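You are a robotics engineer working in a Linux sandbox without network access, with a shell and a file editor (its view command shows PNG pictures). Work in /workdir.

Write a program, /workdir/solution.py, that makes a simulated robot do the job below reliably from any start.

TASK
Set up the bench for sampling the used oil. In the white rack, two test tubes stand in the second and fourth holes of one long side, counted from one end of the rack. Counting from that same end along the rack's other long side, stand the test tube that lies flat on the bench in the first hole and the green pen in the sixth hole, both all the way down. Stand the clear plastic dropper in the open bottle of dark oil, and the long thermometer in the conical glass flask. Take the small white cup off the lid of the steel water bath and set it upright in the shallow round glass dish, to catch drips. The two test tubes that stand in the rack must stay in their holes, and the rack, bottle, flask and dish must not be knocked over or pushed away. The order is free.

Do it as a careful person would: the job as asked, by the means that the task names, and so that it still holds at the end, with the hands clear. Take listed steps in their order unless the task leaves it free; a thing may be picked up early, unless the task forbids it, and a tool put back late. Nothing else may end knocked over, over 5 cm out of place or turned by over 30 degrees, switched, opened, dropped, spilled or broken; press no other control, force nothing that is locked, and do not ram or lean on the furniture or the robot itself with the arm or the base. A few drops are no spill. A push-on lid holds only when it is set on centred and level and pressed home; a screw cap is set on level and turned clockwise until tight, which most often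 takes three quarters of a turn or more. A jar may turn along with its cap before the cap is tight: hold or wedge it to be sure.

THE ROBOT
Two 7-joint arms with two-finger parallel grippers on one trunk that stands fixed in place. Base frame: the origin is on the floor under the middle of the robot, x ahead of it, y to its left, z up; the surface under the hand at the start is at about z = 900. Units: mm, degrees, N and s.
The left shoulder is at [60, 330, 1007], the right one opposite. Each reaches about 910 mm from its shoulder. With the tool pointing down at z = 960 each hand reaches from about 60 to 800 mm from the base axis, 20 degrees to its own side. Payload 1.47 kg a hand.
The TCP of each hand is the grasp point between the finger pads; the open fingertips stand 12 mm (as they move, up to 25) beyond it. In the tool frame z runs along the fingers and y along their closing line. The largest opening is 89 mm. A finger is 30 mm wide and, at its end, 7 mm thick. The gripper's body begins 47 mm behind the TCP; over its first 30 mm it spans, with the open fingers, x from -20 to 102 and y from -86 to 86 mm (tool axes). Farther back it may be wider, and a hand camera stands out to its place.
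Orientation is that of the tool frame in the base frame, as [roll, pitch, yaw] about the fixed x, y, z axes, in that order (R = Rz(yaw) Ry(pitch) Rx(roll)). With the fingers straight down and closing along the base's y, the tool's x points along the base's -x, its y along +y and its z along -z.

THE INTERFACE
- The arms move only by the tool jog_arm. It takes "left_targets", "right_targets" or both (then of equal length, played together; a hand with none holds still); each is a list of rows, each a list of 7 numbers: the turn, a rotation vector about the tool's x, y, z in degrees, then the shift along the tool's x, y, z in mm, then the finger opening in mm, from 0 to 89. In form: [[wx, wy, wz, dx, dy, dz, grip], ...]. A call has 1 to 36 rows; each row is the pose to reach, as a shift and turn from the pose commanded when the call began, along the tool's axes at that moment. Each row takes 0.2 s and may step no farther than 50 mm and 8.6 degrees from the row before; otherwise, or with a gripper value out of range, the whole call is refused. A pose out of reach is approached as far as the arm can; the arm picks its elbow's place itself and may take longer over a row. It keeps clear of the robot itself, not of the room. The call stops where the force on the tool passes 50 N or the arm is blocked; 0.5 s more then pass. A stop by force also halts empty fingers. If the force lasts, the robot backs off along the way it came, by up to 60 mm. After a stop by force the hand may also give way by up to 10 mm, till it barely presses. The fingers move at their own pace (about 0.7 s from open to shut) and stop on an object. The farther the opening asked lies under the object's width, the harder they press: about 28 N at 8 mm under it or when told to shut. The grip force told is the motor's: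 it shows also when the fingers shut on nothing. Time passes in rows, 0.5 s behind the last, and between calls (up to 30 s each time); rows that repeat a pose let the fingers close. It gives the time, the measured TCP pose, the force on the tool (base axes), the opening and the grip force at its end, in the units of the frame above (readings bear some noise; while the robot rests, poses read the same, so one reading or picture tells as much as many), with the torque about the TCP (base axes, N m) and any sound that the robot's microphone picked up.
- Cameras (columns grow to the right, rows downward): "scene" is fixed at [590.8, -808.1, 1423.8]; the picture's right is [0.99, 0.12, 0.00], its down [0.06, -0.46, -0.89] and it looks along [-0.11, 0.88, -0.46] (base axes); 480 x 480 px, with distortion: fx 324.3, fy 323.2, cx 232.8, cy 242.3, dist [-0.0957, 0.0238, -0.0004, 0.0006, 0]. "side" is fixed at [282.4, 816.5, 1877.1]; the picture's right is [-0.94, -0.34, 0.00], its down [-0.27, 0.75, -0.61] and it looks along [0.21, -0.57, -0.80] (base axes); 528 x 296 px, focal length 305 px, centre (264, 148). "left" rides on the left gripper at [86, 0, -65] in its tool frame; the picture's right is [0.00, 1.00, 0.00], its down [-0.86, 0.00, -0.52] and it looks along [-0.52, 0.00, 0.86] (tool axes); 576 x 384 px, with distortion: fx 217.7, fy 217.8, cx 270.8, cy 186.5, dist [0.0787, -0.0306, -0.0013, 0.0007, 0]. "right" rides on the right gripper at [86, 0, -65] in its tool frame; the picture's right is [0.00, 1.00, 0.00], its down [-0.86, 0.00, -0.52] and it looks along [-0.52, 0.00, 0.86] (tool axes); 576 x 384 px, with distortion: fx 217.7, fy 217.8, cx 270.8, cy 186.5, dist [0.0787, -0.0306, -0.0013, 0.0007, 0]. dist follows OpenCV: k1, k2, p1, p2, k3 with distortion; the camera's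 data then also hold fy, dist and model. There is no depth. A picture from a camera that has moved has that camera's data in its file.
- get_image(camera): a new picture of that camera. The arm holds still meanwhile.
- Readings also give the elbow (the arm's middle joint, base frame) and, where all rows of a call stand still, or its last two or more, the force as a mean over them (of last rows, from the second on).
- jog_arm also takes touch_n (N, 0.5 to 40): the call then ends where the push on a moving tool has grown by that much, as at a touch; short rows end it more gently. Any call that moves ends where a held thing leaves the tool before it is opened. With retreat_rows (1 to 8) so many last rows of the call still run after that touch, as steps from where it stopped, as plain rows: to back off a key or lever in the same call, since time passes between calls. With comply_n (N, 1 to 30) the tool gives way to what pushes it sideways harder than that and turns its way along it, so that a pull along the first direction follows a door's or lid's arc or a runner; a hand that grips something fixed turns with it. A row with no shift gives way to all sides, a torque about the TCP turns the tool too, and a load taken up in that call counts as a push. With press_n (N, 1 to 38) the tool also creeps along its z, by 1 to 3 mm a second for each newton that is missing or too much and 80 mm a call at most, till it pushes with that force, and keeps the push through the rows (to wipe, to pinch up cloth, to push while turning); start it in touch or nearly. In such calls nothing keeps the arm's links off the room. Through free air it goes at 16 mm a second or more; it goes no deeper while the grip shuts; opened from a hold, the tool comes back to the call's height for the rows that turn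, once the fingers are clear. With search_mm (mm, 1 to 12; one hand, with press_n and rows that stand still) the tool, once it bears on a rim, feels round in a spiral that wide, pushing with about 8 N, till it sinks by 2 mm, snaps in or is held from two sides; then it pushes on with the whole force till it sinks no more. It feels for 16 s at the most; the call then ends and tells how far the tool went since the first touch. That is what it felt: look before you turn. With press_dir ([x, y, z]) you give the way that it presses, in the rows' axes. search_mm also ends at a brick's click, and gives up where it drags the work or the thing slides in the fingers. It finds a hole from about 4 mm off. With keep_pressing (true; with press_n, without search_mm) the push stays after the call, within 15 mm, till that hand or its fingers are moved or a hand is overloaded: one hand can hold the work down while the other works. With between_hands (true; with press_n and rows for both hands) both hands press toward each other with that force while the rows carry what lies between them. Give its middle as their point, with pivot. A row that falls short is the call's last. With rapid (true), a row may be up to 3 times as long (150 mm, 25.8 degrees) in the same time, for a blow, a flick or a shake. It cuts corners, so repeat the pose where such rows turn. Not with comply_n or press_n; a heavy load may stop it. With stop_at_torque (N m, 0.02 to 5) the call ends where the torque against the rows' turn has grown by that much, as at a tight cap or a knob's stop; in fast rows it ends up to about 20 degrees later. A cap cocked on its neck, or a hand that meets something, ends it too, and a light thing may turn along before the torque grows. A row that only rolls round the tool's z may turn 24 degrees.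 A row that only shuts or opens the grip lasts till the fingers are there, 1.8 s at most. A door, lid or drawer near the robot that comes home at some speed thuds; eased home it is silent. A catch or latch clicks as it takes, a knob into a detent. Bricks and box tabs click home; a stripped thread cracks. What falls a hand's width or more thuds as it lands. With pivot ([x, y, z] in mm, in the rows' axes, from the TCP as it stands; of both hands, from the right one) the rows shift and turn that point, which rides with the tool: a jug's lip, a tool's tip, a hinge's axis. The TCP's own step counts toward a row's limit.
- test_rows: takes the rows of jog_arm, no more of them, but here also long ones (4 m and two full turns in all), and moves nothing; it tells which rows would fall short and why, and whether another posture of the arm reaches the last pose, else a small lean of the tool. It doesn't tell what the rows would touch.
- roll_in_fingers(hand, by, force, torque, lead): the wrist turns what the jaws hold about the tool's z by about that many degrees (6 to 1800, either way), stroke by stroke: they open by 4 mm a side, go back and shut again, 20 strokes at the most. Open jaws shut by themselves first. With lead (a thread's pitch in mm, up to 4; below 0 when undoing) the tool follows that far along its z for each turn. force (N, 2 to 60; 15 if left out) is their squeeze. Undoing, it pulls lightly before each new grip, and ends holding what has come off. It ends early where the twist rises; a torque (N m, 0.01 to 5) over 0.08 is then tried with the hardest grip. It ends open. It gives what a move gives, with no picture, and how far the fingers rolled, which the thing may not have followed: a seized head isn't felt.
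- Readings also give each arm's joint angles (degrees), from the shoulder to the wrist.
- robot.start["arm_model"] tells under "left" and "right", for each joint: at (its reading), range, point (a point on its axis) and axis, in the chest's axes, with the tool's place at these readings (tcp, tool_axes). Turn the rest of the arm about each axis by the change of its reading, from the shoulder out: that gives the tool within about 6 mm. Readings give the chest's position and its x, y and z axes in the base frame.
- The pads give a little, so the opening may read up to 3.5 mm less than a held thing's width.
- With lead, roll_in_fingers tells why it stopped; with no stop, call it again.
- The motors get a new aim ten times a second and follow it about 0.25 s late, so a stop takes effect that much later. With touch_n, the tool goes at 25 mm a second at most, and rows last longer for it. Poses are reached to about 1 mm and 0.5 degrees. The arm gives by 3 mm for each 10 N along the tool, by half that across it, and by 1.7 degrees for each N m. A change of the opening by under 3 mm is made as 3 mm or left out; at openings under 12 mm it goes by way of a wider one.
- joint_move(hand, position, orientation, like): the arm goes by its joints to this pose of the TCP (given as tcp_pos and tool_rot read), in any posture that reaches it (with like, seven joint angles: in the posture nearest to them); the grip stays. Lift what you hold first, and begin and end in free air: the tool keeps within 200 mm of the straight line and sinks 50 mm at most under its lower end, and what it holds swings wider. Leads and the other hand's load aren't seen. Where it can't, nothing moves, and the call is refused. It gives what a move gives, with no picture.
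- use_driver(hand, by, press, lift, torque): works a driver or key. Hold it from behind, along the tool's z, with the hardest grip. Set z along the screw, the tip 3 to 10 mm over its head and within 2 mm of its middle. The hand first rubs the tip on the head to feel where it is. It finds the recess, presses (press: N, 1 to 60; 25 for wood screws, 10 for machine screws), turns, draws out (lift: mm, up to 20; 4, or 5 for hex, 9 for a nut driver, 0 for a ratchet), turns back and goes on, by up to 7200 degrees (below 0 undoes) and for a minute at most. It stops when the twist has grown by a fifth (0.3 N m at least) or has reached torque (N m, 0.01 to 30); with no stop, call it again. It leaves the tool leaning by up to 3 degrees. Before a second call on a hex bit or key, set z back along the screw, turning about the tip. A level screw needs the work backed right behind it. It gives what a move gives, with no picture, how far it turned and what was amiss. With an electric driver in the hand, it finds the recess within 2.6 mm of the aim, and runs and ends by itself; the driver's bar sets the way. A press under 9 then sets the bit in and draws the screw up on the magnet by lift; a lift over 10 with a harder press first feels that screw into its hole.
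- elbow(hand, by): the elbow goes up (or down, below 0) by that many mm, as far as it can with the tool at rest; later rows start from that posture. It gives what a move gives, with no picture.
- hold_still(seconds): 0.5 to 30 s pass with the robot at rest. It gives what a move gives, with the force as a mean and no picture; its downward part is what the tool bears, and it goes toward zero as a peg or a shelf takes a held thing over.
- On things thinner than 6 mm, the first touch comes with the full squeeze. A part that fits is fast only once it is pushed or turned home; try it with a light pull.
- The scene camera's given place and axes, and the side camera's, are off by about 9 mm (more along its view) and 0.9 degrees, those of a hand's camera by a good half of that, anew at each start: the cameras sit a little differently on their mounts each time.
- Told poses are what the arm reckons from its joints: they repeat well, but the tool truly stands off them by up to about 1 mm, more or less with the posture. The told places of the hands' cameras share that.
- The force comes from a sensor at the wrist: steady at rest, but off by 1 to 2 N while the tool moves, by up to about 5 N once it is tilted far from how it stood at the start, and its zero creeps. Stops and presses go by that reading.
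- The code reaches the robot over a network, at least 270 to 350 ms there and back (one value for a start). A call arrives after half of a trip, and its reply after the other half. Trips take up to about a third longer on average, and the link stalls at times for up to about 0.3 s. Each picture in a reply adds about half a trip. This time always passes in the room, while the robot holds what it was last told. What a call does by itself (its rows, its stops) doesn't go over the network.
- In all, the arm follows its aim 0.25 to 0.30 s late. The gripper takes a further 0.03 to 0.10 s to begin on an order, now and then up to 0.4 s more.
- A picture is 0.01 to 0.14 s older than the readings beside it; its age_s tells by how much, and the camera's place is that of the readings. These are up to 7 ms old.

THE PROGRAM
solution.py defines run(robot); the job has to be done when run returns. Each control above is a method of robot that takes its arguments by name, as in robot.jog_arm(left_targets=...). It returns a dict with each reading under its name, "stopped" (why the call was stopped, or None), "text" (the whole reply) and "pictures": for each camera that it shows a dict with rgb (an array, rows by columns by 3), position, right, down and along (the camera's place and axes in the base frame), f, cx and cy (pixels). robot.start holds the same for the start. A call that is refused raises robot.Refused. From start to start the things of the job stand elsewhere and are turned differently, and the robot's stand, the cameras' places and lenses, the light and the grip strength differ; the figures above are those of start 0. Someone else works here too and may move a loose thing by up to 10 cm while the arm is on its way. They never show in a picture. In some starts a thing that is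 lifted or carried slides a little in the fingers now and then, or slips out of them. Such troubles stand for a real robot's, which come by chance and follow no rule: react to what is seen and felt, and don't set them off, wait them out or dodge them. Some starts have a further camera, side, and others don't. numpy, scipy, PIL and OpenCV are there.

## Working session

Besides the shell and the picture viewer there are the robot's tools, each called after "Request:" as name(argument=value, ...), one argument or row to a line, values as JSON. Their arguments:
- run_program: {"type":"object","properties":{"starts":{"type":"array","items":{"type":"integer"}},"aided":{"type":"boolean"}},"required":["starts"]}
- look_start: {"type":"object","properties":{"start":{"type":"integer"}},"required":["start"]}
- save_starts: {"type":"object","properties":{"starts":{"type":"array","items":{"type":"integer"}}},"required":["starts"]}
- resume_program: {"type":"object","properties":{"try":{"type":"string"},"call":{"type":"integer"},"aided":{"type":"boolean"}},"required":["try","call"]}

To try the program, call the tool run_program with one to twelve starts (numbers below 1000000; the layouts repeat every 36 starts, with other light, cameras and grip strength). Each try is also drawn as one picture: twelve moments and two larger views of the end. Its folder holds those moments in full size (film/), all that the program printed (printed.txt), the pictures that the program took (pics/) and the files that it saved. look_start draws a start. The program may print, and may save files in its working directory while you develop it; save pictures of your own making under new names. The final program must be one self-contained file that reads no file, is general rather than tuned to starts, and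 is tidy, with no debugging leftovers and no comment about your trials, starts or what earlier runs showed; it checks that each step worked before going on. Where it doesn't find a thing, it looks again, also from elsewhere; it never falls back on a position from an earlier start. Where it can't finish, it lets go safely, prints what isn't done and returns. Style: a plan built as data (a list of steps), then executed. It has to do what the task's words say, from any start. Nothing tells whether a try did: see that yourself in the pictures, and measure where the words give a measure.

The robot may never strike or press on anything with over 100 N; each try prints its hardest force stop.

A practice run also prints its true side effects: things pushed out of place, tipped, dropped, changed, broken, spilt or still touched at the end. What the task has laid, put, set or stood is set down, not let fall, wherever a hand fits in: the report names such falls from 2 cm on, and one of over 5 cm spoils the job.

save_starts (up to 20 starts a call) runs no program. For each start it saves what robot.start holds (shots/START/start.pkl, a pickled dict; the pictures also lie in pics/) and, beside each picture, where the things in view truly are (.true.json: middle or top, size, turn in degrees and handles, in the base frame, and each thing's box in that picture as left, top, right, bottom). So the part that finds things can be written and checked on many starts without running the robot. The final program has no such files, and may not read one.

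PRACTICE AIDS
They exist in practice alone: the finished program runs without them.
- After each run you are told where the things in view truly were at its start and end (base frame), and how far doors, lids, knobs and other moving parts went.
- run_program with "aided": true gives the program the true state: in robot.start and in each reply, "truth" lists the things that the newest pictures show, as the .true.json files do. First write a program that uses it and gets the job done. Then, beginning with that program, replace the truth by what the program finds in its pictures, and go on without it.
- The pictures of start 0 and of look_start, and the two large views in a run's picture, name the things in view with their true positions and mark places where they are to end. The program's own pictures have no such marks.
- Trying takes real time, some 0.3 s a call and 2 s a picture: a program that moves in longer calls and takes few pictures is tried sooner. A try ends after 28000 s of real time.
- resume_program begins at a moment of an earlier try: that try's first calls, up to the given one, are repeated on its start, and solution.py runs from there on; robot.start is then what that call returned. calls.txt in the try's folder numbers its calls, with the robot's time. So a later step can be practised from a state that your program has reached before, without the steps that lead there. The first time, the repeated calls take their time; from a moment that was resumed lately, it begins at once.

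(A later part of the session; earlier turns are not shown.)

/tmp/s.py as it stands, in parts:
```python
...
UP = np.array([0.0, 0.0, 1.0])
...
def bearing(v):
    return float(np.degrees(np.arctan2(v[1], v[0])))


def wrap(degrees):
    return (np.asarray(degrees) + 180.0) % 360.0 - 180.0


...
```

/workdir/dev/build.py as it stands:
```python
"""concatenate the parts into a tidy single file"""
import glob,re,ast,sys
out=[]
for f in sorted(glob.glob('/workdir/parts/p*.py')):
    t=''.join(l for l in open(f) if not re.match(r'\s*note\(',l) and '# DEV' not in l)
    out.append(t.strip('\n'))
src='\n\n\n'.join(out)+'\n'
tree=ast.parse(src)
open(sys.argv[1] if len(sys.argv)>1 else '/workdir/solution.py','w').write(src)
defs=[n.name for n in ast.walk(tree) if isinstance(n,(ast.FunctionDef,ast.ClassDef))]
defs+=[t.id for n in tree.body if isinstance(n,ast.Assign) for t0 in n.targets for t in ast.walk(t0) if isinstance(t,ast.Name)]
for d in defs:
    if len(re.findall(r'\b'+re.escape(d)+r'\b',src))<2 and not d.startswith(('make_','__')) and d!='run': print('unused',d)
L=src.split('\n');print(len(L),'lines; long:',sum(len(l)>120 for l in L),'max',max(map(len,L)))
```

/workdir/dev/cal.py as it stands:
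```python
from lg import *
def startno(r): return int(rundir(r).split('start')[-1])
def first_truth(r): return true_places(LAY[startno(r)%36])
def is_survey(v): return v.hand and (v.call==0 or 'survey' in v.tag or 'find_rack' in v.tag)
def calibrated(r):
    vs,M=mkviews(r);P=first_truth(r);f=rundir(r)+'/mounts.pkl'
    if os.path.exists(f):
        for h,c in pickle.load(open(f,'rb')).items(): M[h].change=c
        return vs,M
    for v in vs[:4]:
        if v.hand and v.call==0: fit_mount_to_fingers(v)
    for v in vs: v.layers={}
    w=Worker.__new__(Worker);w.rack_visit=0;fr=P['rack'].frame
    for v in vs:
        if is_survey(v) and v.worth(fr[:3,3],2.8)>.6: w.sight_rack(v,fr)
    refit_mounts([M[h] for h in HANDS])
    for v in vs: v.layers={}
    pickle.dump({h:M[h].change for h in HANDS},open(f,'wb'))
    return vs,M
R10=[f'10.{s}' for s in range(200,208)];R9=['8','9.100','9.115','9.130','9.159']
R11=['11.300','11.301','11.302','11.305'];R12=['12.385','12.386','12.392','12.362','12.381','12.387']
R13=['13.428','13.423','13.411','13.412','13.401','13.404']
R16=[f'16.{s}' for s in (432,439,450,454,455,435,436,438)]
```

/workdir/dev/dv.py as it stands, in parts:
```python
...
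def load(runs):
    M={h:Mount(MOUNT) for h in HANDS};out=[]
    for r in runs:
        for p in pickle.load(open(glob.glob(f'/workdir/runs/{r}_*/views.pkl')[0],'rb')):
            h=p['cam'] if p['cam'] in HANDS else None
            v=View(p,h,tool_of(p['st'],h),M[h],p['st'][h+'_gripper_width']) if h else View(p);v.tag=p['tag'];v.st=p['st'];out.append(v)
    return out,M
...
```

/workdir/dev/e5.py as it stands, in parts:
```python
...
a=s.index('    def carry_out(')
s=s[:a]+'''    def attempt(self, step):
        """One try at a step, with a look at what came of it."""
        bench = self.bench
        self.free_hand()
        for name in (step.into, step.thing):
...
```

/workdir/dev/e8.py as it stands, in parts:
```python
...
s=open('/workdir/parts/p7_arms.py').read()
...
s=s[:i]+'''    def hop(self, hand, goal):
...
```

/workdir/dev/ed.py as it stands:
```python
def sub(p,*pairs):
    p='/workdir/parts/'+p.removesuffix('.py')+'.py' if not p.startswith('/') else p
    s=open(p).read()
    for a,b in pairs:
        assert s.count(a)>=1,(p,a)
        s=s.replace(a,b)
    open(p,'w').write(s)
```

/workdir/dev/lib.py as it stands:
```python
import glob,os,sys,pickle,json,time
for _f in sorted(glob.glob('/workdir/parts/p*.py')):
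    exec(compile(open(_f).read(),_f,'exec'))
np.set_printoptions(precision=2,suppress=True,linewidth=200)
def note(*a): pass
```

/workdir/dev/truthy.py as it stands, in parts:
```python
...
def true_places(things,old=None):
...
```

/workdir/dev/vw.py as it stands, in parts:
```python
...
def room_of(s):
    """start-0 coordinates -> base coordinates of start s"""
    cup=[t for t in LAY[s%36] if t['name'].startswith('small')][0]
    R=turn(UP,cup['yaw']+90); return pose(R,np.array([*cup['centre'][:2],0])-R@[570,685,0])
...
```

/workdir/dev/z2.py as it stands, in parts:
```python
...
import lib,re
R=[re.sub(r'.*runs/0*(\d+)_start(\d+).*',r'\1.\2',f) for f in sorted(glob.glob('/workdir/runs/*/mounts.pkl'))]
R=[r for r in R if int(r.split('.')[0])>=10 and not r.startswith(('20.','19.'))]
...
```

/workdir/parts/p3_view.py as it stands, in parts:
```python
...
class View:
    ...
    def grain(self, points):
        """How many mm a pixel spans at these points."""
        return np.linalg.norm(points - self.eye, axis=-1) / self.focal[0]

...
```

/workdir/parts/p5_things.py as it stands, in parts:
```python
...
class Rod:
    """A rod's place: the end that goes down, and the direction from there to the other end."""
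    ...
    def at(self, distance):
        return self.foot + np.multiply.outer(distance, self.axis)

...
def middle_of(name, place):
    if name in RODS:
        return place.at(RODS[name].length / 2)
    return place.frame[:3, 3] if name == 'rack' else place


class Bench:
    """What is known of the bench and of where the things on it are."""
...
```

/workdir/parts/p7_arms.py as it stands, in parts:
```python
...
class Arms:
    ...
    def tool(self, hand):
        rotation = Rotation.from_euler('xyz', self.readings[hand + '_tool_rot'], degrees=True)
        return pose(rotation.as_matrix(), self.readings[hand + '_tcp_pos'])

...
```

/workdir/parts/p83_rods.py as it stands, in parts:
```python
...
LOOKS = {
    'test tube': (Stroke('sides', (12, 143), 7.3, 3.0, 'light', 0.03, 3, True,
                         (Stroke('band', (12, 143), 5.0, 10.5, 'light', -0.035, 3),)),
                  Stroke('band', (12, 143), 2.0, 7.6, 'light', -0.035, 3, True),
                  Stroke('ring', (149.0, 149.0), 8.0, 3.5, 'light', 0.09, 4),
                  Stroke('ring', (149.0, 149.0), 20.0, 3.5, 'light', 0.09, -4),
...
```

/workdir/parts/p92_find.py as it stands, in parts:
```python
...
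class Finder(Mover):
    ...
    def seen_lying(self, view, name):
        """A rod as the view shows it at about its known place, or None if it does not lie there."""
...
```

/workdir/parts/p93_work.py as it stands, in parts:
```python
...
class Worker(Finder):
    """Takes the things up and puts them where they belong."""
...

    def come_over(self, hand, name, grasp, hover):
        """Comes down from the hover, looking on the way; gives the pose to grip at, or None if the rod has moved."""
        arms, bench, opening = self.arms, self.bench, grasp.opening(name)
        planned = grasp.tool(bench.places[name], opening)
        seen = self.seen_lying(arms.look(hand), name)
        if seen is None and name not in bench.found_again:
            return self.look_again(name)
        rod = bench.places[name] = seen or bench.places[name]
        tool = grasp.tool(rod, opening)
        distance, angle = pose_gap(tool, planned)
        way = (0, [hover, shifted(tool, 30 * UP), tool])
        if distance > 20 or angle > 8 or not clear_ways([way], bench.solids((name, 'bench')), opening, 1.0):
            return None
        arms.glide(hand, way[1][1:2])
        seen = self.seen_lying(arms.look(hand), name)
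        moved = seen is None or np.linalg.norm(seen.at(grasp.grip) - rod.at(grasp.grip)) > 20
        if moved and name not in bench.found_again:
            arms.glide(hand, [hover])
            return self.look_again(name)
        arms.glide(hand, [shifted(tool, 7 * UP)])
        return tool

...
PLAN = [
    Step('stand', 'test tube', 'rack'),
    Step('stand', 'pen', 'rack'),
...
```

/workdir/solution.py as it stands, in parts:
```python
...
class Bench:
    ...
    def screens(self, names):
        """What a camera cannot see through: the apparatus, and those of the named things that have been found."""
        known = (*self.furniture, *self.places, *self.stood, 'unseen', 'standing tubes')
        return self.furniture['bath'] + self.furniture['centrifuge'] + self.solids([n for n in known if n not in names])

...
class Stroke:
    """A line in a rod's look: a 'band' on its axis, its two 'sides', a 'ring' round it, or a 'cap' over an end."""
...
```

```bash
cd /workdir/dev; cat > z4.py <<'E'
# seen_lying on hover views: present and absent, old and new look
from cal import *
import lib,re,dataclasses
R=[re.sub(r'.*runs/0*(\d+)_start(\d+).*',r'\1.\2',f) for f in sorted(glob.glob('/workdir/runs/*/mounts.pkl'))]
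R=[r for r in R if int(r.split('.')[0])>=10 and not r.startswith(('20.','19.'))]
name='test tube';NEW=LOOKS[name];OLD=tuple(dataclasses.replace(s,shaded=()) for s in NEW);out=[]
for r in R[int(sys.argv[1])::2]:
    vs,M=calibrated(r);T=first_truth(r);B=Bench(room_of(startno(r)));B.places.update({k:T[k] for k in T if k not in('cup',)});B.unseen=[]
    w=Worker.__new__(Worker);w.bench=B
    for i,v in enumerate(vs):
        if 'come_over' not in v.tag or v.load is not None: continue
        t=true_places(v.truth or []).get(name)
        if t is None or abs(t.axis[2])>.2 or np.linalg.norm((t.at(120)-v.tool[:3,3])[:2])>60 or abs(v.tool[:3,1]@t.axis)>.2: continue
        d=dict(r=r,i=i,g=float(v.grain(t.at(75))))
        for lab,look in (('old',OLD),('new',NEW)):
            LOOKS[name]=look;got=[]
            lib.note=lambda *a: got.append(a[-1])
            side=np.cross(UP,t.axis)
            B.places[name]=Rod(t.foot+3*t.axis+2*side,t.axis);s=w.seen_lying(v,name)
            e=None if s is None else middle_of(name,s)-middle_of(name,t)
            d[lab]=dict(sc=got[-1] if got else np.nan,err=None if s is None else (e@t.axis,e@side,float(wrap(bearing(s.axis)-bearing(t.axis)))),absent=[])
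            for off in (-45,45,-70,70):
                got.clear();B.places[name]=Rod(t.foot+off*side,t.axis);w.seen_lying(v,name)
                if got: d[lab]['absent'].append(got[-1])
        out.append(d)
pickle.dump(out,open(f'/tmp/z4_{sys.argv[1]}.pkl','wb'))
E
cat > z5.py <<'E'
import pickle,numpy as np
np.set_printoptions(precision=2,suppress=True,linewidth=200)
D=sum((pickle.load(open(f'/tmp/z4_{k}.pkl','rb')) for k in (0,1)),[])
for lab in ('old','new'):
    sc=np.array([d[lab]['sc'] for d in D]);E=np.array([d[lab]['err'] for d in D if d[lab]['err'] is not None]);A=np.concatenate([d[lab]['absent'] for d in D])
    print(lab,len(D),'none',len(D)-len(E),'sc',np.nanpercentile(sc,[0,5,10,25,50]),'err rms',np.sqrt((E**2).mean(0)),'max',abs(E).max(0),'absent',len(A),np.percentile(A,[50,90,99,100]),(A>.252).sum())
for d in sorted(D,key=lambda d:d['old']['sc'])[:14]: print(d['r'],d['i'],'%.1f'%d['g'],*['%.2f %s'%(d[l]['sc'],None if d[l]['err'] is None else np.array(d[l]['err'])) for l in ('old','new')])
E
export OMP_NUM_THREADS=1 OPENBLAS_NUM_THREADS=1; (python z4.py 0 & python z4.py 1; wait); python z5.py; grep -n "def come_over" -A45 ../parts/p93_work.py
```

```text
old 118 none 1 sc [0.17 0.37 0.4  0.51 0.65] err rms [11.04  1.45 16.53] max [ 62.01   5.03 178.5 ] absent 440 [0.04 0.12 0.39 0.47] 21
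new 118 none 1 sc [0.17 0.37 0.39 0.51 0.66] err rms [10.96  1.43  0.84] max [62.01  5.03  3.  ] absent 440 [0.05 0.18 0.42 0.54] 27
16.432 23 0.6 0.17 None 0.17 None
12.385 25 1.2 0.25 [ 4.   0.  -0.9] 0.30 [ 3.   0.  -0.6]
18.463 23 0.7 0.28 [-1.  5. -3.] 0.28 [-1.  5. -3.]
12.362 20 0.7 0.32 [ 0.   0.5 -0.6] 0.32 [ 0.   0.5 -0.6]
12.385 26 0.6 0.33 [-1.    0.59 -0.9 ] 0.33 [-1.    0.59 -0.9 ]
12.385 28 0.8 0.36 [-1.5   0.01 -0.6 ] 0.36 [-1.5   0.01 -0.6 ]
21.482 24 0.8 0.37 [-0.5  -1.99  1.5 ] 0.37 [-0.5  -1.99  1.5 ]
12.362 19 1.2 0.38 [-0.5  0.5  0. ] 0.38 [-0.5  0.5  0. ]
17.451 21 0.8 0.38 [-1.  -2.   0.9] 0.38 [-1.  -2.   0.9]
12.385 27 1.3 0.38 [-0.03  1.   -0.3 ] 0.38 [-0.03  1.   -0.3 ]
16.450 23 0.8 0.39 [-14.97  -2.47   2.1 ] 0.39 [-14.97  -2.47   2.1 ]
16.438 20 0.8 0.39 [ 2.   1.5 -0.6] 0.39 [ 2.   1.5 -0.6]
16.432 19 0.6 0.40 [39.45 -0.59  3.  ] 0.40 [39.45 -0.59  3.  ]
17.452 20 0.8 0.42 [-2.  -1.5  0.6] 0.42 [-2.  -1.5  0.6]
100:    def come_over(self, hand, name, grasp, hover):
101-        """Comes down from the hover, looking on the way; gives the pose to grip at, or None if the rod has moved."""
102-        arms, bench, opening = self.arms, self.bench, grasp.opening(name)
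103-        planned = grasp.tool(bench.places[name], opening)
104-        seen = self.seen_lying(arms.look(hand), name)
105-        if seen is None and name not in bench.found_again:
106-            return self.look_again(name)
107-        rod = bench.places[name] = seen or bench.places[name]
108-        tool = grasp.tool(rod, opening)
109-        distance, angle = pose_gap(tool, planned)
110-        way = (0, [hover, shifted(tool, 30 * UP), tool])
111-        if distance > 20 or angle > 8 or not clear_ways([way], bench.solids((name, 'bench')), opening, 1.0):
112-            return None
113-        arms.glide(hand, way[1][1:2])
114-        seen = self.seen_lying(arms.look(hand), name)
115-        moved = seen is None or np.linalg.norm(seen.at(grasp.grip) - rod.at(grasp.grip)) > 20
116-        if moved and name not in bench.found_again:
117-            arms.glide(hand, [hover])
118-            return self.look_again(name)
119-        arms.glide(hand, [shifted(tool, 7 * UP)])
120-        return tool
121-
122-    def take_rod(self, hand, name, grasp):
123-        """Takes the lying rod and lifts it; False if it does not lie where it was thought to."""
124-        arms, bench, kind, opening = self.arms, self.bench, RODS[name], grasp.opening(name)
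125-        arms.grip(hand, opening)
126-        hover = self.go(hand, grasp_ways(bench, hand, name, bench.places[name], grasp))[1][0]
127-        tool = self.come_over(hand, name, grasp, hover)
128-        if tool is None:
129-            return False
130-        bench.found_again.discard(name)
131-        arms.feel(hand, shifted(tool, -5 * UP))
132-        landed, back = arms.tool(hand), [shifted(tool, 30 * UP), hover]
133-        if landed[2, 3] - tool[2, 3] < 2.5:
134-            seat, snug = shifted(landed, TIP_ROOM * UP), 2 * kind.radius + 4
135-            if grasp.roll:
136-                arms.jog(hand, [seat] * 2, [snug] * 2)
137-                seat = shifted(seat, grasp.tool(bench.places[name], snug)[:3, 3] - tool[:3, 3])
138-            arms.jog(hand, [seat] * 3, [arms.opening[hand], 0.0, 0.0])
139-            note('grip', name, landed[2, 3] - tool[2, 3], arms.width(hand))
140-            if (2 * kind.radius - 4 if grasp.grip in kind.grips else 4.0) < arms.width(hand) < 2 * kind.radius + 4:
141-                held = grasp.held(name, bench.places[name])
142-                self.take_over(Hold(hand, name, grasp, held), rod_spheres(name, held))
143-                arms.glide(hand, back)
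144-                self.check_hold()
145-                return True
```

```bash
cd /workdir/dev; python - <<'E'
import pickle,numpy as np
np.set_printoptions(precision=2,suppress=True,linewidth=200)
D=sum((pickle.load(open(f'/tmp/z4_{k}.pkl','rb')) for k in (0,1)),[])
for d in D:
    if any(d[l]['err'] is not None and (abs(d[l]['err'][0])>6 or abs(d[l]['err'][1])>3.5 or abs(d[l]['err'][2])>5) for l in ('old','new')):
        print(d['r'],d['i'],'%.1f'%d['g'],*['%.2f %s'%(d[l]['sc'],None if d[l]['err'] is None else np.array(d[l]['err'])) for l in ('old','new')])
print()
for d in D:
    if max(d['new']['absent'],default=0)>.252: print(d['r'],d['i'],'%.1f'%d['g'],np.array(d['old']['absent']),np.array(d['new']['absent']))
E
```

```text
16.432 19 0.6 0.40 [39.45 -0.59  3.  ] 0.40 [39.45 -0.59  3.  ]
18.450 19 1.3 0.65 [10.5  0.   0. ] 0.65 [10.5  0.   0. ]
18.450 20 0.8 0.56 [52.52 -0.   -0.8 ] 0.56 [52.52 -0.   -0.8 ]
18.450 23 1.3 0.66 [10.  0.  0.] 0.66 [10.  0.  0.]
18.450 24 0.8 0.73 [49.   0.5  0. ] 0.73 [49.   0.5  0. ]
18.450 27 1.3 0.64 [14.    0.51 -0.6 ] 0.64 [14.    0.51 -0.6 ]
18.450 28 0.8 0.74 [48.5  0.5 -0.6] 0.74 [48.5  0.5 -0.6]
18.462 22 0.8 0.51 [-15.51  -2.52 178.5 ] 0.37 [-0.5  -0.49  0.6 ]
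21.477 23 0.8 0.43 [-0.5   5.03 -3.  ] 0.43 [-0.5   5.03 -3.  ]
13.412 20 1.3 0.49 [-5.5 -4.   0. ] 0.49 [-5.5 -4.   0. ]
16.450 18 1.3 0.64 [10.5 -0.5  0. ] 0.64 [10.5 -0.5  0. ]
16.450 19 0.8 0.63 [62.01 -0.28  0.1 ] 0.63 [62.01 -0.28  0.1 ]
16.450 22 1.3 0.67 [10.  -0.5  0. ] 0.67 [10.  -0.5  0. ]
16.450 23 0.8 0.39 [-14.97  -2.47   2.1 ] 0.39 [-14.97  -2.47   2.1 ]
18.463 23 0.7 0.28 [-1.  5. -3.] 0.28 [-1.  5. -3.]
21.483 20 1.3 0.44 [-0.49  4.48 -2.1 ] 0.44 [-0.49  4.48 -2.1 ]
21.483 21 0.8 0.43 [ 0.01 -2.5   2.1 ] 0.45 [-6.49 -2.98  0.5 ]

13.401 21 0.8 [0.11 0.02 0.04 0.25] [0.09 0.15 0.07 0.25]
16.432 18 1.1 [-0.02  0.34  0.01  0.04] [-0.02  0.34  0.01  0.04]
16.432 19 0.6 [0.06 0.07 0.1  0.09] [0.08 0.42 0.06 0.16]
16.432 23 0.6 [0.23 0.1  0.02 0.  ] [0.24 0.44 0.02 0.  ]
16.436 19 0.8 [0.06 0.15 0.08] [0.18 0.33 0.23]
18.464 24 0.6 [-0.01  0.07  0.06  0.4 ] [-0.01  0.09  0.17  0.4 ]
18.464 26 0.8 [0.04 0.03 0.28 0.  ] [0.14 0.03 0.27 0.1 ]
18.466 20 0.8 [-0.05  0.1   0.02  0.03] [-0.05  0.34  0.02  0.1 ]
21.473 21 0.8 [0.12 0.19 0.09 0.3 ] [0.12 0.2  0.09 0.3 ]
12.386 20 1.3 [ 0.03  0.34 -0.    0.02] [ 0.05  0.34 -0.    0.32]
12.392 23 0.7 [0.03 0.1  0.07 0.31] [0.03 0.14 0.14 0.31]
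16.438 19 1.3 [0.23 0.04 0.27 0.04] [0.23 0.1  0.27 0.04]
16.438 20 0.8 [0.42 0.07 0.08] [0.42 0.07 0.08]
16.450 19 0.8 [0.03 0.38] [0.13 0.38]
16.450 23 0.8 [0.02 0.36] [0.02 0.36]
17.460 20 0.7 [0.21 0.07 0.18] [0.27 0.08 0.22]
17.460 24 0.7 [0.2  0.07 0.19] [0.29 0.07 0.19]
18.465 22 0.8 [0.03 0.03 0.31 0.02] [0.35 0.05 0.34 0.02]
21.472 21 0.8 [0.12 0.11 0.09] [0.48 0.11 0.11]
21.474 20 1.3 [0.25 0.02 0.31 0.  ] [0.25 0.02 0.31 0.06]
21.474 21 0.8 [0.34 0.23] [0.34 0.15]
21.476 26 0.8 [ 0.03  0.07  0.14 -0.03] [ 0.05  0.08  0.26 -0.03]
21.478 21 0.8 [ 0.08  0.02  0.05 -0.12] [ 0.42  0.14  0.06 -0.13]
21.483 21 0.8 [0.36 0.04 0.03 0.02] [0.54 0.1  0.03 0.02]
```

```bash
cd /workdir/dev; python - <<'E'
from ed import sub
sub('p5_things',
("""        glass = {'flask'} if name == 'test tube' else set()
        return edge + self.screens({'rack', 'bottle', 'dish', 'pen', 'thermometer', 'dropper', *glass} - {name})""",
"""        alike = {'flask'} if name == 'test tube' else set()
        return edge + self.screens({'rack', 'bottle', 'dish', 'pen', 'thermometer', 'dropper', *alike} - {name})"""))
sub('p83_rods',
("""    shaded: tuple = ()  # strokes that may show in its stead where the bench is in shade
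""","""    shaded: tuple = ()  # strokes that show in its stead where the bench lies in shade
"""),
("""'light', 0.03, 3, True,
                         (Stroke('band', (12, 143), 5.0, 10.5, 'light', -0.035, 3),)),""",
"""'light', 0.03, 3, True,
                         shaded=(Stroke('band', (12, 143), 5.0, 10.5, 'light', -0.035, 3),)),"""))
E
cd /workdir; python dev/build.py; python dev/unused.py; awk 'length>120' solution.py | wc -l; diff dev/bak/solution_v2.py solution.py; python -c "import solution"; cat parts/p91_move.py
```

```text
2419 lines; long: 0 max 120
undefined set()
attrs never read set()
0
965c965,966
<         return edge + self.screens({'rack', 'bottle', 'dish', 'pen', 'thermometer', 'dropper'} - {name})
---
>         alike = {'flask'} if name == 'test tube' else set()
>         return edge + self.screens({'rack', 'bottle', 'dish', 'pen', 'thermometer', 'dropper', *alike} - {name})
1520a1522
>     shaded: tuple = ()  # strokes that show in its stead where the bench lies in shade
1524c1526,1527
<     'test tube': (Stroke('sides', (12, 143), 7.3, 3.0, 'light', 0.03, 3, True),
---
>     'test tube': (Stroke('sides', (12, 143), 7.3, 3.0, 'light', 0.03, 3, True,
>                          shaded=(Stroke('band', (12, 143), 5.0, 10.5, 'light', -0.035, 3),)),
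1570a1574,1593
> def stroke_likeness(view, stroke, feet, axes, hidden):
>     """For rod poses (n, 3): how much the view shows this stroke there, and how much of it the view covers."""
>     along_rod, offsets, tangents = probes(stroke)
>     points = feet[:, None] + along_rod[:, None] * axes[:, None]
>     sight = unit(view.eye - points)
>     across = unit(np.cross(axes[:, None], sight))
>     lengthwise = np.cross(sight, across) if stroke.shape == 'cap' else axes[:, None]
>     basis = (across, np.cross(across, axes[:, None]), lengthwise)
>     middle = points + sum(offsets[:, k, None] * basis[k] for k in range(3))
>     aside = stroke.beside * unit(np.cross(sum(tangents[:, k, None] * basis[k] for k in range(3)), sight))
>     ground = points if stroke.shape == 'band' else middle
>     pixels = view.project(np.stack([middle, ground + aside, ground - aside]))
>     seen = (view.read('clear', pixels) > 0.99).all(0) & (True if hidden is None else ~hidden(points))
>     pieces = (len(feet), 2, -1, PIECE)
>     values = (view.read(stroke.layer, pixels) * seen).reshape(3, *pieces).mean(-1)
>     share = seen.reshape(pieces).mean(-1)
>     halves = (np.maximum(ridge(*values / (share + 1e-6), stroke.contrast), -0.5) * share).mean(2)
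>     return 0.5 * (halves.min(1) + halves.mean(1)), seen.mean(1)
> 
> 
1575,1590c1598,1600
<         along_rod, offsets, tangents = probes(stroke)
<         points = feet[:, None] + along_rod[:, None] * axes[:, None]
<         sight = unit(view.eye - points)
<         across = unit(np.cross(axes[:, None], sight))
<         lengthwise = np.cross(sight, across) if stroke.shape == 'cap' else axes[:, None]
<         basis = (across, np.cross(across, axes[:, None]), lengthwise)
<         middle = points + sum(offsets[:, k, None] * basis[k] for k in range(3))
<         aside = stroke.beside * unit(np.cross(sum(tangents[:, k, None] * basis[k] for k in range(3)), sight))
<         ground = points if stroke.shape == 'band' else middle
<         pixels = view.project(np.stack([middle, ground + aside, ground - aside]))
<         seen = (view.read('clear', pixels) > 0.99).all(0) & (True if hidden is None else ~hidden(points))
<         pieces = (len(feet), 2, -1, PIECE)
<         values = (view.read(stroke.layer, pixels) * seen).reshape(3, *pieces).mean(-1)
<         share = seen.reshape(pieces).mean(-1)
<         halves = (np.maximum(ridge(*values / (share + 1e-6), stroke.contrast), -0.5) * share).mean(2)
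<         value = 0.5 * (halves.min(1) + halves.mean(1))
---
>         value, seen = stroke_likeness(view, stroke, feet, axes, hidden)
>         for other in stroke.shaded:
>             value = np.maximum(value, stroke_likeness(view, other, feet, axes, hidden)[0])
1592c1602
<         cover = cover + max(stroke.weight, 0) * seen.mean(1)
---
>         cover = cover + max(stroke.weight, 0) * seen
# ---------------------------------------------------------------- getting about

class Mover:
    """Takes the arms through the room as it is known."""

    def __init__(self, robot):
        self.arms = Arms(robot)
        for view in self.arms.start_views:
            if view.hand:
                fit_mount_to_fingers(view)
                view.layers.pop('clear', None)
        self.bench = Bench(find_bench(self.arms.start_views))
        self.rest = {hand: self.choose_rest(hand) for hand in HANDS}

    def space(self, hand, without=(), opening=None, other_at_rest=False):
        arms, other = self.arms, OTHER[hand]
        spheres = arms.spheres(other, self.rest[other] if other_at_rest else None)
        return Space(hand, self.bench.solids(without), spheres, opening or arms.opening[hand], arms.load[hand])

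    def rate(self, hand, ways, without=(), now=None):
        """The best of the ways for this arm with the other one at rest: (cost, posture, way), or None."""
        now = self.arms.joints(hand) if now is None else now
        return self.space(hand, without, 40.0, True).best_posture(now, ways) if ways else None

    def go(self, hand, ways, without=(), near=None):
        """Takes the hand to the start of the best way that it can get to, and gives that way."""
        self.park(OTHER[hand])
        shunned = []
        for _ in range(4):
            space = self.space(hand, without)
            best = space.best_posture(self.arms.joints(hand) if near is None else near, ways, shunned)
            if best is None:
                break
            if self.arms.travel(hand, space, best[1], [self.bench.tall_things()]):
                return best[2]
            shunned.append(best[1])
        raise Setback('there is no free way for the arm')

    def choose_rest(self, hand):
        """A folded posture as far from the work as the room allows."""
        q = np.array([[swing, lift, 0.0, 95, 0, 80 - lift, 0] for swing in range(-120, 1, 10) for lift in (-30, -45)])
        room = Space(hand, self.bench.solids(), np.array([[0, 0, -1e3, 1]]), 89.0).gap(q)
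        over_bench = self.bench.local(link_frames(hand, q)[:, 7, :3, 3])[:, 0]
        cost = np.maximum(over_bench - 100, 0) / 10 + np.abs(q[:, 0] + 60) / 10 + np.maximum(60 - room, 0)
        return q[cost.argmin()]

    def park(self, hand):
        goal = np.r_[self.rest[hand][:6], np.clip(self.arms.joints(hand)[6], -90, 90)]
        for _ in range(2):
            resting = np.linalg.norm(self.arms.tool(hand)[:3, 3] - link_frames(hand, goal)[7, :3, 3]) < 20
            if resting or self.arms.travel(hand, self.space(hand), goal, [self.bench.tall_things()]):
                return
        raise Setback('there is no free way for the arm')
```

```bash
cd /workdir; sed -n '1,99p;146,420p' parts/p93_work.py
```

```text
# ---------------------------------------------------------------- the work

@dataclass
class Hold:
    """What a hand holds, and how: a rod with its grasp and its place in the tool frame, or the cup with its grasp."""
    hand: str
    name: str
    grasp: object
    rod: Rod = None


class Worker(Finder):
    """Takes the things up and puts them where they belong."""

    def __init__(self, robot):
        super().__init__(robot)
        self.hold = None
        self.misses = []    # (thing, grasp) for each grip that got nothing

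    def doubt(self, name, grasp):
        """What a grasp costs more for having missed before."""
        return 8.0 * self.misses.count((name, grasp))

    def take_over(self, hold, load):
        self.hold, self.arms.load[hold.hand] = hold, load
        del self.bench.places[hold.name]

    def let_go(self, opening, rise):
        hand, self.hold = self.hold.hand, None
        self.arms.load[hand] = None
        self.arms.jog(hand, [shifted(self.arms.tool(hand), rise * UP)] * 3, [opening] * 3)

    def check_hold(self):
        if self.arms.width(self.hold.hand) < (3.0 if self.hold.rod else 2 * CUP_RADIUS - 4.5):
            raise Dropped(f'the {self.hold.name} has left the fingers')

    # ------------------------------------------------------------ rods

    def choose_grasp(self, name, into):
        """The hand and grasp that best serve both to take the rod and to stand it in its place."""
        rod, best = self.bench.places[name], (np.inf, None, None)
        for cost, grasp in standing_grasps(name):
            cost += self.doubt(name, grasp)
            for hand in HANDS:
                if cost + 12 > best[0]:
                    break
                taking = self.rate(hand, grasp_ways(self.bench, hand, name, rod, grasp), (name,), EASY_POSTURE)
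                if taking and cost + taking[0] + 6 < best[0]:
                    ways = insertion_ways(self.bench, hand, name, into, grasp.held(name, rod))
                    standing = self.rate(hand, ways, (name,), EASY_POSTURE)
                    if standing and cost + taking[0] + standing[0] < best[0]:
                        best = cost + taking[0] + standing[0], hand, grasp
        return best

    def best_takings(self, hand, name):
        """The two cheapest grasps by which this hand can take the rod up as it lies: (cost, hand, grasp)."""
        rod, found = self.bench.places[name], []
        for cost, grasp in shifting_grasps(name):
            if len(found) < 3 or cost + 4 < min(f[0] for f in found):
                taking = self.rate(hand, grasp_ways(self.bench, hand, name, rod, grasp), (name,), EASY_POSTURE)
                found += [(cost + self.doubt(name, grasp) + taking[0], hand, grasp)] if taking else []
        return sorted(found, key=lambda f: f[0])[:2]

    def best_standings(self, hand, name, into):
        """The two cheapest grasps by which this hand can stand the rod in its place: (cost, hand, grasp)."""
        rod, found = self.bench.places[name], []
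        for cost, grasp in standing_grasps(name):
            if sum(f[0] < cost + 10 for f in found) > 1:
                break
            ways = insertion_ways(self.bench, hand, name, into, grasp.held(name, rod))
            standing = self.rate(hand, ways, (name,), EASY_POSTURE)
            found += [(cost + standing[0], hand, grasp)] if standing else []
        return sorted(found, key=lambda f: f[0])[:2]

    def choose_shift(self, name, into):
        """How to lay a rod down where it can be taken for standing: cost, hand, grasp, and its new place."""
        bench = self.bench
        takings = [option for hand in HANDS for option in self.best_takings(hand, name)]
        standings = [option for hand in HANDS for option in self.best_standings(hand, name, into)]

        def cheapest(options, spot):
            best = (np.inf, None, None)
            for cost, hand, grasp in sorted(options, key=lambda option: option[0]):
                if cost + 8 < best[0]:
                    step = self.rate(hand, grasp_ways(bench, hand, name, spot, grasp)[:2], (name,), EASY_POSTURE)
                    if step and cost + step[0] < best[0]:
                        best = cost + step[0], hand, grasp
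            return best

        plans = []
        for cost, spot in free_spots(bench, name)[:400] if takings and standings else ():
            second = cheapest(standings, spot)
            first = cheapest(takings, spot) if second[1] else second
            if first[1]:
                plans.append((cost + first[0] + second[0], first[1], first[2], spot))
                if len(plans) == 14:
                    break
        return min(plans, key=lambda plan: plan[0], default=(np.inf, None, None, None))

            arms.grip(hand, opening)
        note('missed', name, landed[2, 3] - tool[2, 3])
        self.misses.append((name, grasp))
        arms.glide(hand, back)
        self.find_anew(name)
        return False

    def forget(self, name):
        """Has a thing looked for again before the next try."""
        self.bench.lost[name] = middle_of(name, self.bench.places.pop(name))

    def look_again(self, name):
        """Finds a thing anew, and notes if it has not moved after all."""
        before = middle_of(name, self.bench.places[name])
        self.find_anew(name)
        if np.linalg.norm(middle_of(name, self.bench.places[name]) - before) < 20:
            self.bench.found_again.add(name)

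    def lay_rod(self, spot):
        arms, hand, name, grasp = self.arms, self.hold.hand, self.hold.name, self.hold.grasp
        hover, low, down = self.go(hand, grasp_ways(self.bench, hand, name, spot, grasp))[1]
        arms.glide(hand, [low, shifted(down, 14 * UP)])
        for force in (2.5, 7.0):
            if arms.tool(hand)[2, 3] > down[2, 3] + 4:
                arms.feel(hand, shifted(down, -5 * UP), force)
        self.let_go(grasp.opening(name), 1.0 + abs(grasp.roll) / 8)
        self.bench.places[name] = spot
        arms.glide(hand, [low, hover])

    def insert(self, into):
        """Stands the held rod in its place; where it meets the rim, it is tried as if it had turned in the fingers."""
        arms, bench, hand, name, held = self.arms, self.bench, self.hold.hand, self.hold.name, self.hold.rod
        best = self.rate(hand, insertion_ways(bench, hand, name, into, held))
        if not best:
            raise Setback('there is no way into the ' + into)
        self.refresh(into, hand, bench.mouth(name, into)[0], best[1])
        azimuth, lean = self.go(hand, insertion_ways(bench, hand, name, into, held))[2]
        if self.has_moved(arms.look(hand), into):
            self.find_anew(into)
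            azimuth, lean = self.go(hand, insertion_ways(bench, hand, name, into, held))[2]
        mouth, lever = bench.mouth(name, into)[0], self.hold.grasp.grip
        for offset in np.array([0, 1, 2, -1, 3, -2, 4]) * MOUTH_STEP[into]:
            turned = held.turned(lever, np.degrees(offset / lever))
            above, down, back, fall = insertion(bench, name, into, turned, azimuth, lean)
            axis = unit(above[:3, 3] - down[:3, 3])
            near = shifted(above, (mouth[2] + 18 - CARRY_Z) / axis[2] * axis)
            arms.glide(hand, [near])
            arms.look(hand)  # DEV
            arms.feel(hand, shifted(down, np.clip(fall, -20.0, 0.0) * axis))
            self.check_hold()
            left = (arms.tool(hand)[:3, 3] - down[:3, 3]) @ axis
            note('left to go', name, offset, left)
            if left < 18:
                self.let_go(release_opening(name), 0.5)
                bench.stood[name] = into
                back = shifted(back, max(left, 0.0) * axis)
                return arms.glide(hand, [back, shifted(back, 60 * UP)], 15.0)
            arms.glide(hand, [near], 15.0)
        arms.glide(hand, [above])
        raise Setback(f'the {name} does not go into the {into}')

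    def stand(self, name, into):
        """Takes a rod and stands it in its place; one that lies awkwardly is first laid down elsewhere."""
        shifted_already = False
        for _ in range(6):
            cost, hand, grasp = self.choose_grasp(name, into)
            note('grasp', name, cost, hand, grasp)
            if hand is None or (cost > 45 and not shifted_already):
                shift_cost, shifter, first, spot = self.choose_shift(name, into)
                note('shift', name, shift_cost, shifter, first)
                if shift_cost < cost:
                    if self.take_rod(shifter, name, first):
                        self.lay_rod(spot)
                        shifted_already = True
                    continue
            if hand is None:
                break
            if self.take_rod(hand, name, grasp):
                return self.insert(into)
        self.forget(name)
        raise Setback('there is no way to take the ' + name)

    # ------------------------------------------------------------ the cup

    def in_dish(self):
        return np.r_[self.bench.places['dish'][:2], VESSELS['dish'].floor_z + CUP_HEIGHT]

    def choose_cup_grasp(self):
        """The hand and grasp that best serve both to take the cup and to set it in the dish."""
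        bench, best = self.bench, (np.inf, None, None)
        for grasps in CUP_GRASPS:
            for grasp, hand in product(grasps, HANDS):
                taking = self.rate(hand, cup_ways(bench, bench.places['cup'], grasp), ('cup',), EASY_POSTURE)
                setting = taking and self.rate(hand, cup_ways(bench, self.in_dish(), grasp), ('cup',), EASY_POSTURE)
                if setting and taking[0] + setting[0] + self.doubt('cup', grasp) < best[0]:
                    best = taking[0] + setting[0] + self.doubt('cup', grasp), hand, grasp
            if best[1] and not self.doubt('cup', best[2]):
                break
        return best

    def take_cup(self, hand, grasp):
        """Takes the cup and lifts it; False if it does not stand where it was thought to."""
        arms, bench = self.arms, self.bench
        arms.grip(hand, CUP_OPENING)
        _, (away, _, _), azimuth = self.go(hand, cup_ways(bench, bench.places['cup'], grasp))
        for height in (48, 25):
            rim, score, _ = self.search('cup', [arms.look(hand)], bench.places['cup'], 16)
            note('stands', 'cup', rim, score)
            if score > 0.6 * SURE['cup']:
                bench.places['cup'] = rim
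            elif 'cup' not in bench.found_again:
                arms.glide(hand, [away])
                self.look_again('cup')
                return False
            arms.glide(hand, [grasp.tool(bench.places['cup'], azimuth, height)])
        down, lifted = (grasp.tool(bench.places['cup'], azimuth, height) for height in (0, 48))
        bench.found_again.discard('cup')
        arms.feel(hand, down)
        landed = arms.tool(hand)[2, 3] < down[2, 3] + 7
        if landed and -4.5 < arms.grip(hand, 2 * CUP_RADIUS - 6) - 2 * CUP_RADIUS < 3:
            note('grip', 'cup', arms.tool(hand)[2, 3] - down[2, 3], pose_gap(arms.tool(hand), down)[0], arms.width(hand))
            self.take_over(Hold(hand, 'cup', grasp), np.array([[*grasp.held(), 24.0]]))
            arms.glide(hand, [lifted, away])
            self.check_hold()
            return True
        note('missed', 'cup', arms.tool(hand)[2, 3] - down[2, 3], arms.width(hand))
        self.misses.append(('cup', grasp))
        arms.grip(hand, CUP_OPENING)
        arms.glide(hand, [lifted, away])
        self.find_anew('cup')
        return False

    def put_cup(self, rim, into=None):
        arms, hand, grasp = self.arms, self.hold.hand, self.hold.grasp
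        _, (away, lifted, down), azimuth = self.go(hand, cup_ways(self.bench, rim, grasp))
        if into and self.has_moved(arms.look(hand), into):
            self.forget(into)
            raise Setback(f'the {into} has been moved')
        arms.glide(hand, [lifted, grasp.tool(rim, azimuth, 18)])
        arms.feel(hand, grasp.tool(rim, azimuth, -6), 2.5)
        self.check_hold()
        note('left to go', 'cup', arms.tool(hand)[2, 3] - down[2, 3])
        if arms.tool(hand)[2, 3] > down[2, 3] + 8:
            arms.glide(hand, [lifted, away])
            raise Setback('the cup came down on something')
        self.let_go(CUP_OPENING, 0.5)
        self.bench.places['cup'] = rim
        arms.glide(hand, [lifted, away])

    def choose_lid_place(self, hand, grasp):
        """A place before the lid's handle to which this grasp can bring the cup for a firm one, or None."""
        rated = []
        for rim in apply(self.bench.frame, [[497, y, LID_Z + CUP_HEIGHT] for y in (620, 560, 500, 440)]):
            steps = [self.rate(hand, cup_ways(self.bench, rim, g), ('cup',)) for g in (grasp, CupGrasp(45))]
            rated += [(steps[0][0] + steps[1][0], rim)] if all(steps) else []
        return min(rated, key=lambda option: option[0], default=(np.inf, None))[1]

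    def set_upright(self, name, into):
        """Takes the cup and sets it in the dish; one that is hard to reach is first brought nearer on the lid."""
        bench, shifted_already = self.bench, False
        for _ in range(6):
            _, hand, grasp = self.choose_cup_grasp()
            note('cup', hand, grasp)
            if hand is None:
                break
            to_shift = not grasp.firm and not shifted_already and on_lid(bench.places[name])
            nearer = self.choose_lid_place(hand, grasp) if to_shift else None
            if not self.take_cup(hand, grasp):
                continue
            if nearer is not None:
                self.put_cup(nearer)
                shifted_already = True
                continue
            best = self.rate(hand, cup_ways(bench, self.in_dish(), grasp))
            self.refresh(into, hand, bench.places[into], best[1] if best else None)
            self.put_cup(self.in_dish(), into)
            bench.stood[name] = into
            return
        self.forget(name)
        raise Setback('there is no way to take the cup')

    # ------------------------------------------------------------ steps, and what to do after a setback

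    def free_hand(self):
        """Lays down what is still held on a free part of the bench, or notes where it was lost."""
        arms, bench, hold = self.arms, self.bench, self.hold
        if hold is None:
            return
        with suppress(Dropped):
            arms.call('hold_still', seconds=1.0)
            self.check_hold()
            for _, spot in free_spots(bench, hold.name if hold.rod else 'pen')[:120]:
                rim = np.r_[middle_of('pen', spot)[:2], BENCH_Z + CUP_HEIGHT]
                ways = (grasp_ways(bench, hold.hand, hold.name, spot, hold.grasp) if hold.rod
                        else cup_ways(bench, rim, hold.grasp))
                if self.rate(hold.hand, ways):
                    return self.lay_rod(spot) if hold.rod else self.put_cup(rim)
            raise Setback(f'there is no place to lay the {hold.name} down')
        below = apply(arms.tool(hold.hand), arms.load[hold.hand][:, :3].mean(0))
        over_bath = bench.furniture['bath'][0].distance(np.r_[below[:2], LID_Z - 30]) < 0
        bench.lost[hold.name] = np.r_[below[:2], LID_Z if over_bath else BENCH_Z]
        self.let_go(40.0, 0.0)

    def attempt(self, step):
        """One try at a step, with a look at what came of it."""
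        bench = self.bench
        self.free_hand()
        for name in (step.into, step.thing):
            if name not in bench.places:
                self.find_anew(name)
        self.check_neighbours(step.thing, step.into)
        bench.stood.pop(step.thing, None)
        getattr(self, step.action)(step.thing, step.into)
        if not self.is_in_place(step.thing, step.into):
            bench.lost[step.thing] = np.r_[bench.mouth(step.thing, step.into)[0][:2], BENCH_Z]
            bench.places.pop(step.thing, None)
            raise Setback(f'the {step.thing} is not to be seen in its place')

    def carry_out(self, step):
        """Tries a step till it is done; gives what went wrong in the end, or None."""
        for _ in range(TRIES):
            try:
                return self.attempt(step)
            except Exception as setback:  # whatever it is, the hands must still be freed and the other steps tried
                note('SETBACK', type(setback).__name__, setback)
                trouble = setback
                if isinstance(setback, Missing):
                    break
        return str(trouble)

    def withdraw(self):
        """Sets down what is still held, and takes both arms away from the work."""
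        with suppress(Exception):
            self.free_hand()
        for hand in HANDS:
            with suppress(Exception):
                self.park(hand)


@dataclass(frozen=True)
class Step:
    action: str
    thing: str
    into: str


# The tall thermometer comes last, so that it is not in the way of the rest.
PLAN = [
    Step('stand', 'test tube', 'rack'),
    Step('stand', 'pen', 'rack'),
    Step('stand', 'dropper', 'bottle'),
    Step('set_upright', 'cup', 'dish'),
    Step('stand', 'thermometer', 'flask'),
]
TRIES = 3
ROUNDS = 2  # a step that has failed is taken up again after the others


def run(robot):
    worker = Worker(robot)
    with suppress(Exception):  # what is not found now is looked for again at its step
        worker.get_bearings()
    open_steps = dict.fromkeys(PLAN)
    for _ in range(ROUNDS):
        open_steps = {step: trouble for step in open_steps if (trouble := worker.carry_out(step))}
    worker.withdraw()
    for step, trouble in open_steps.items():
        print(f'Not done: the {step.thing} in the {step.into} ({trouble}).')
```

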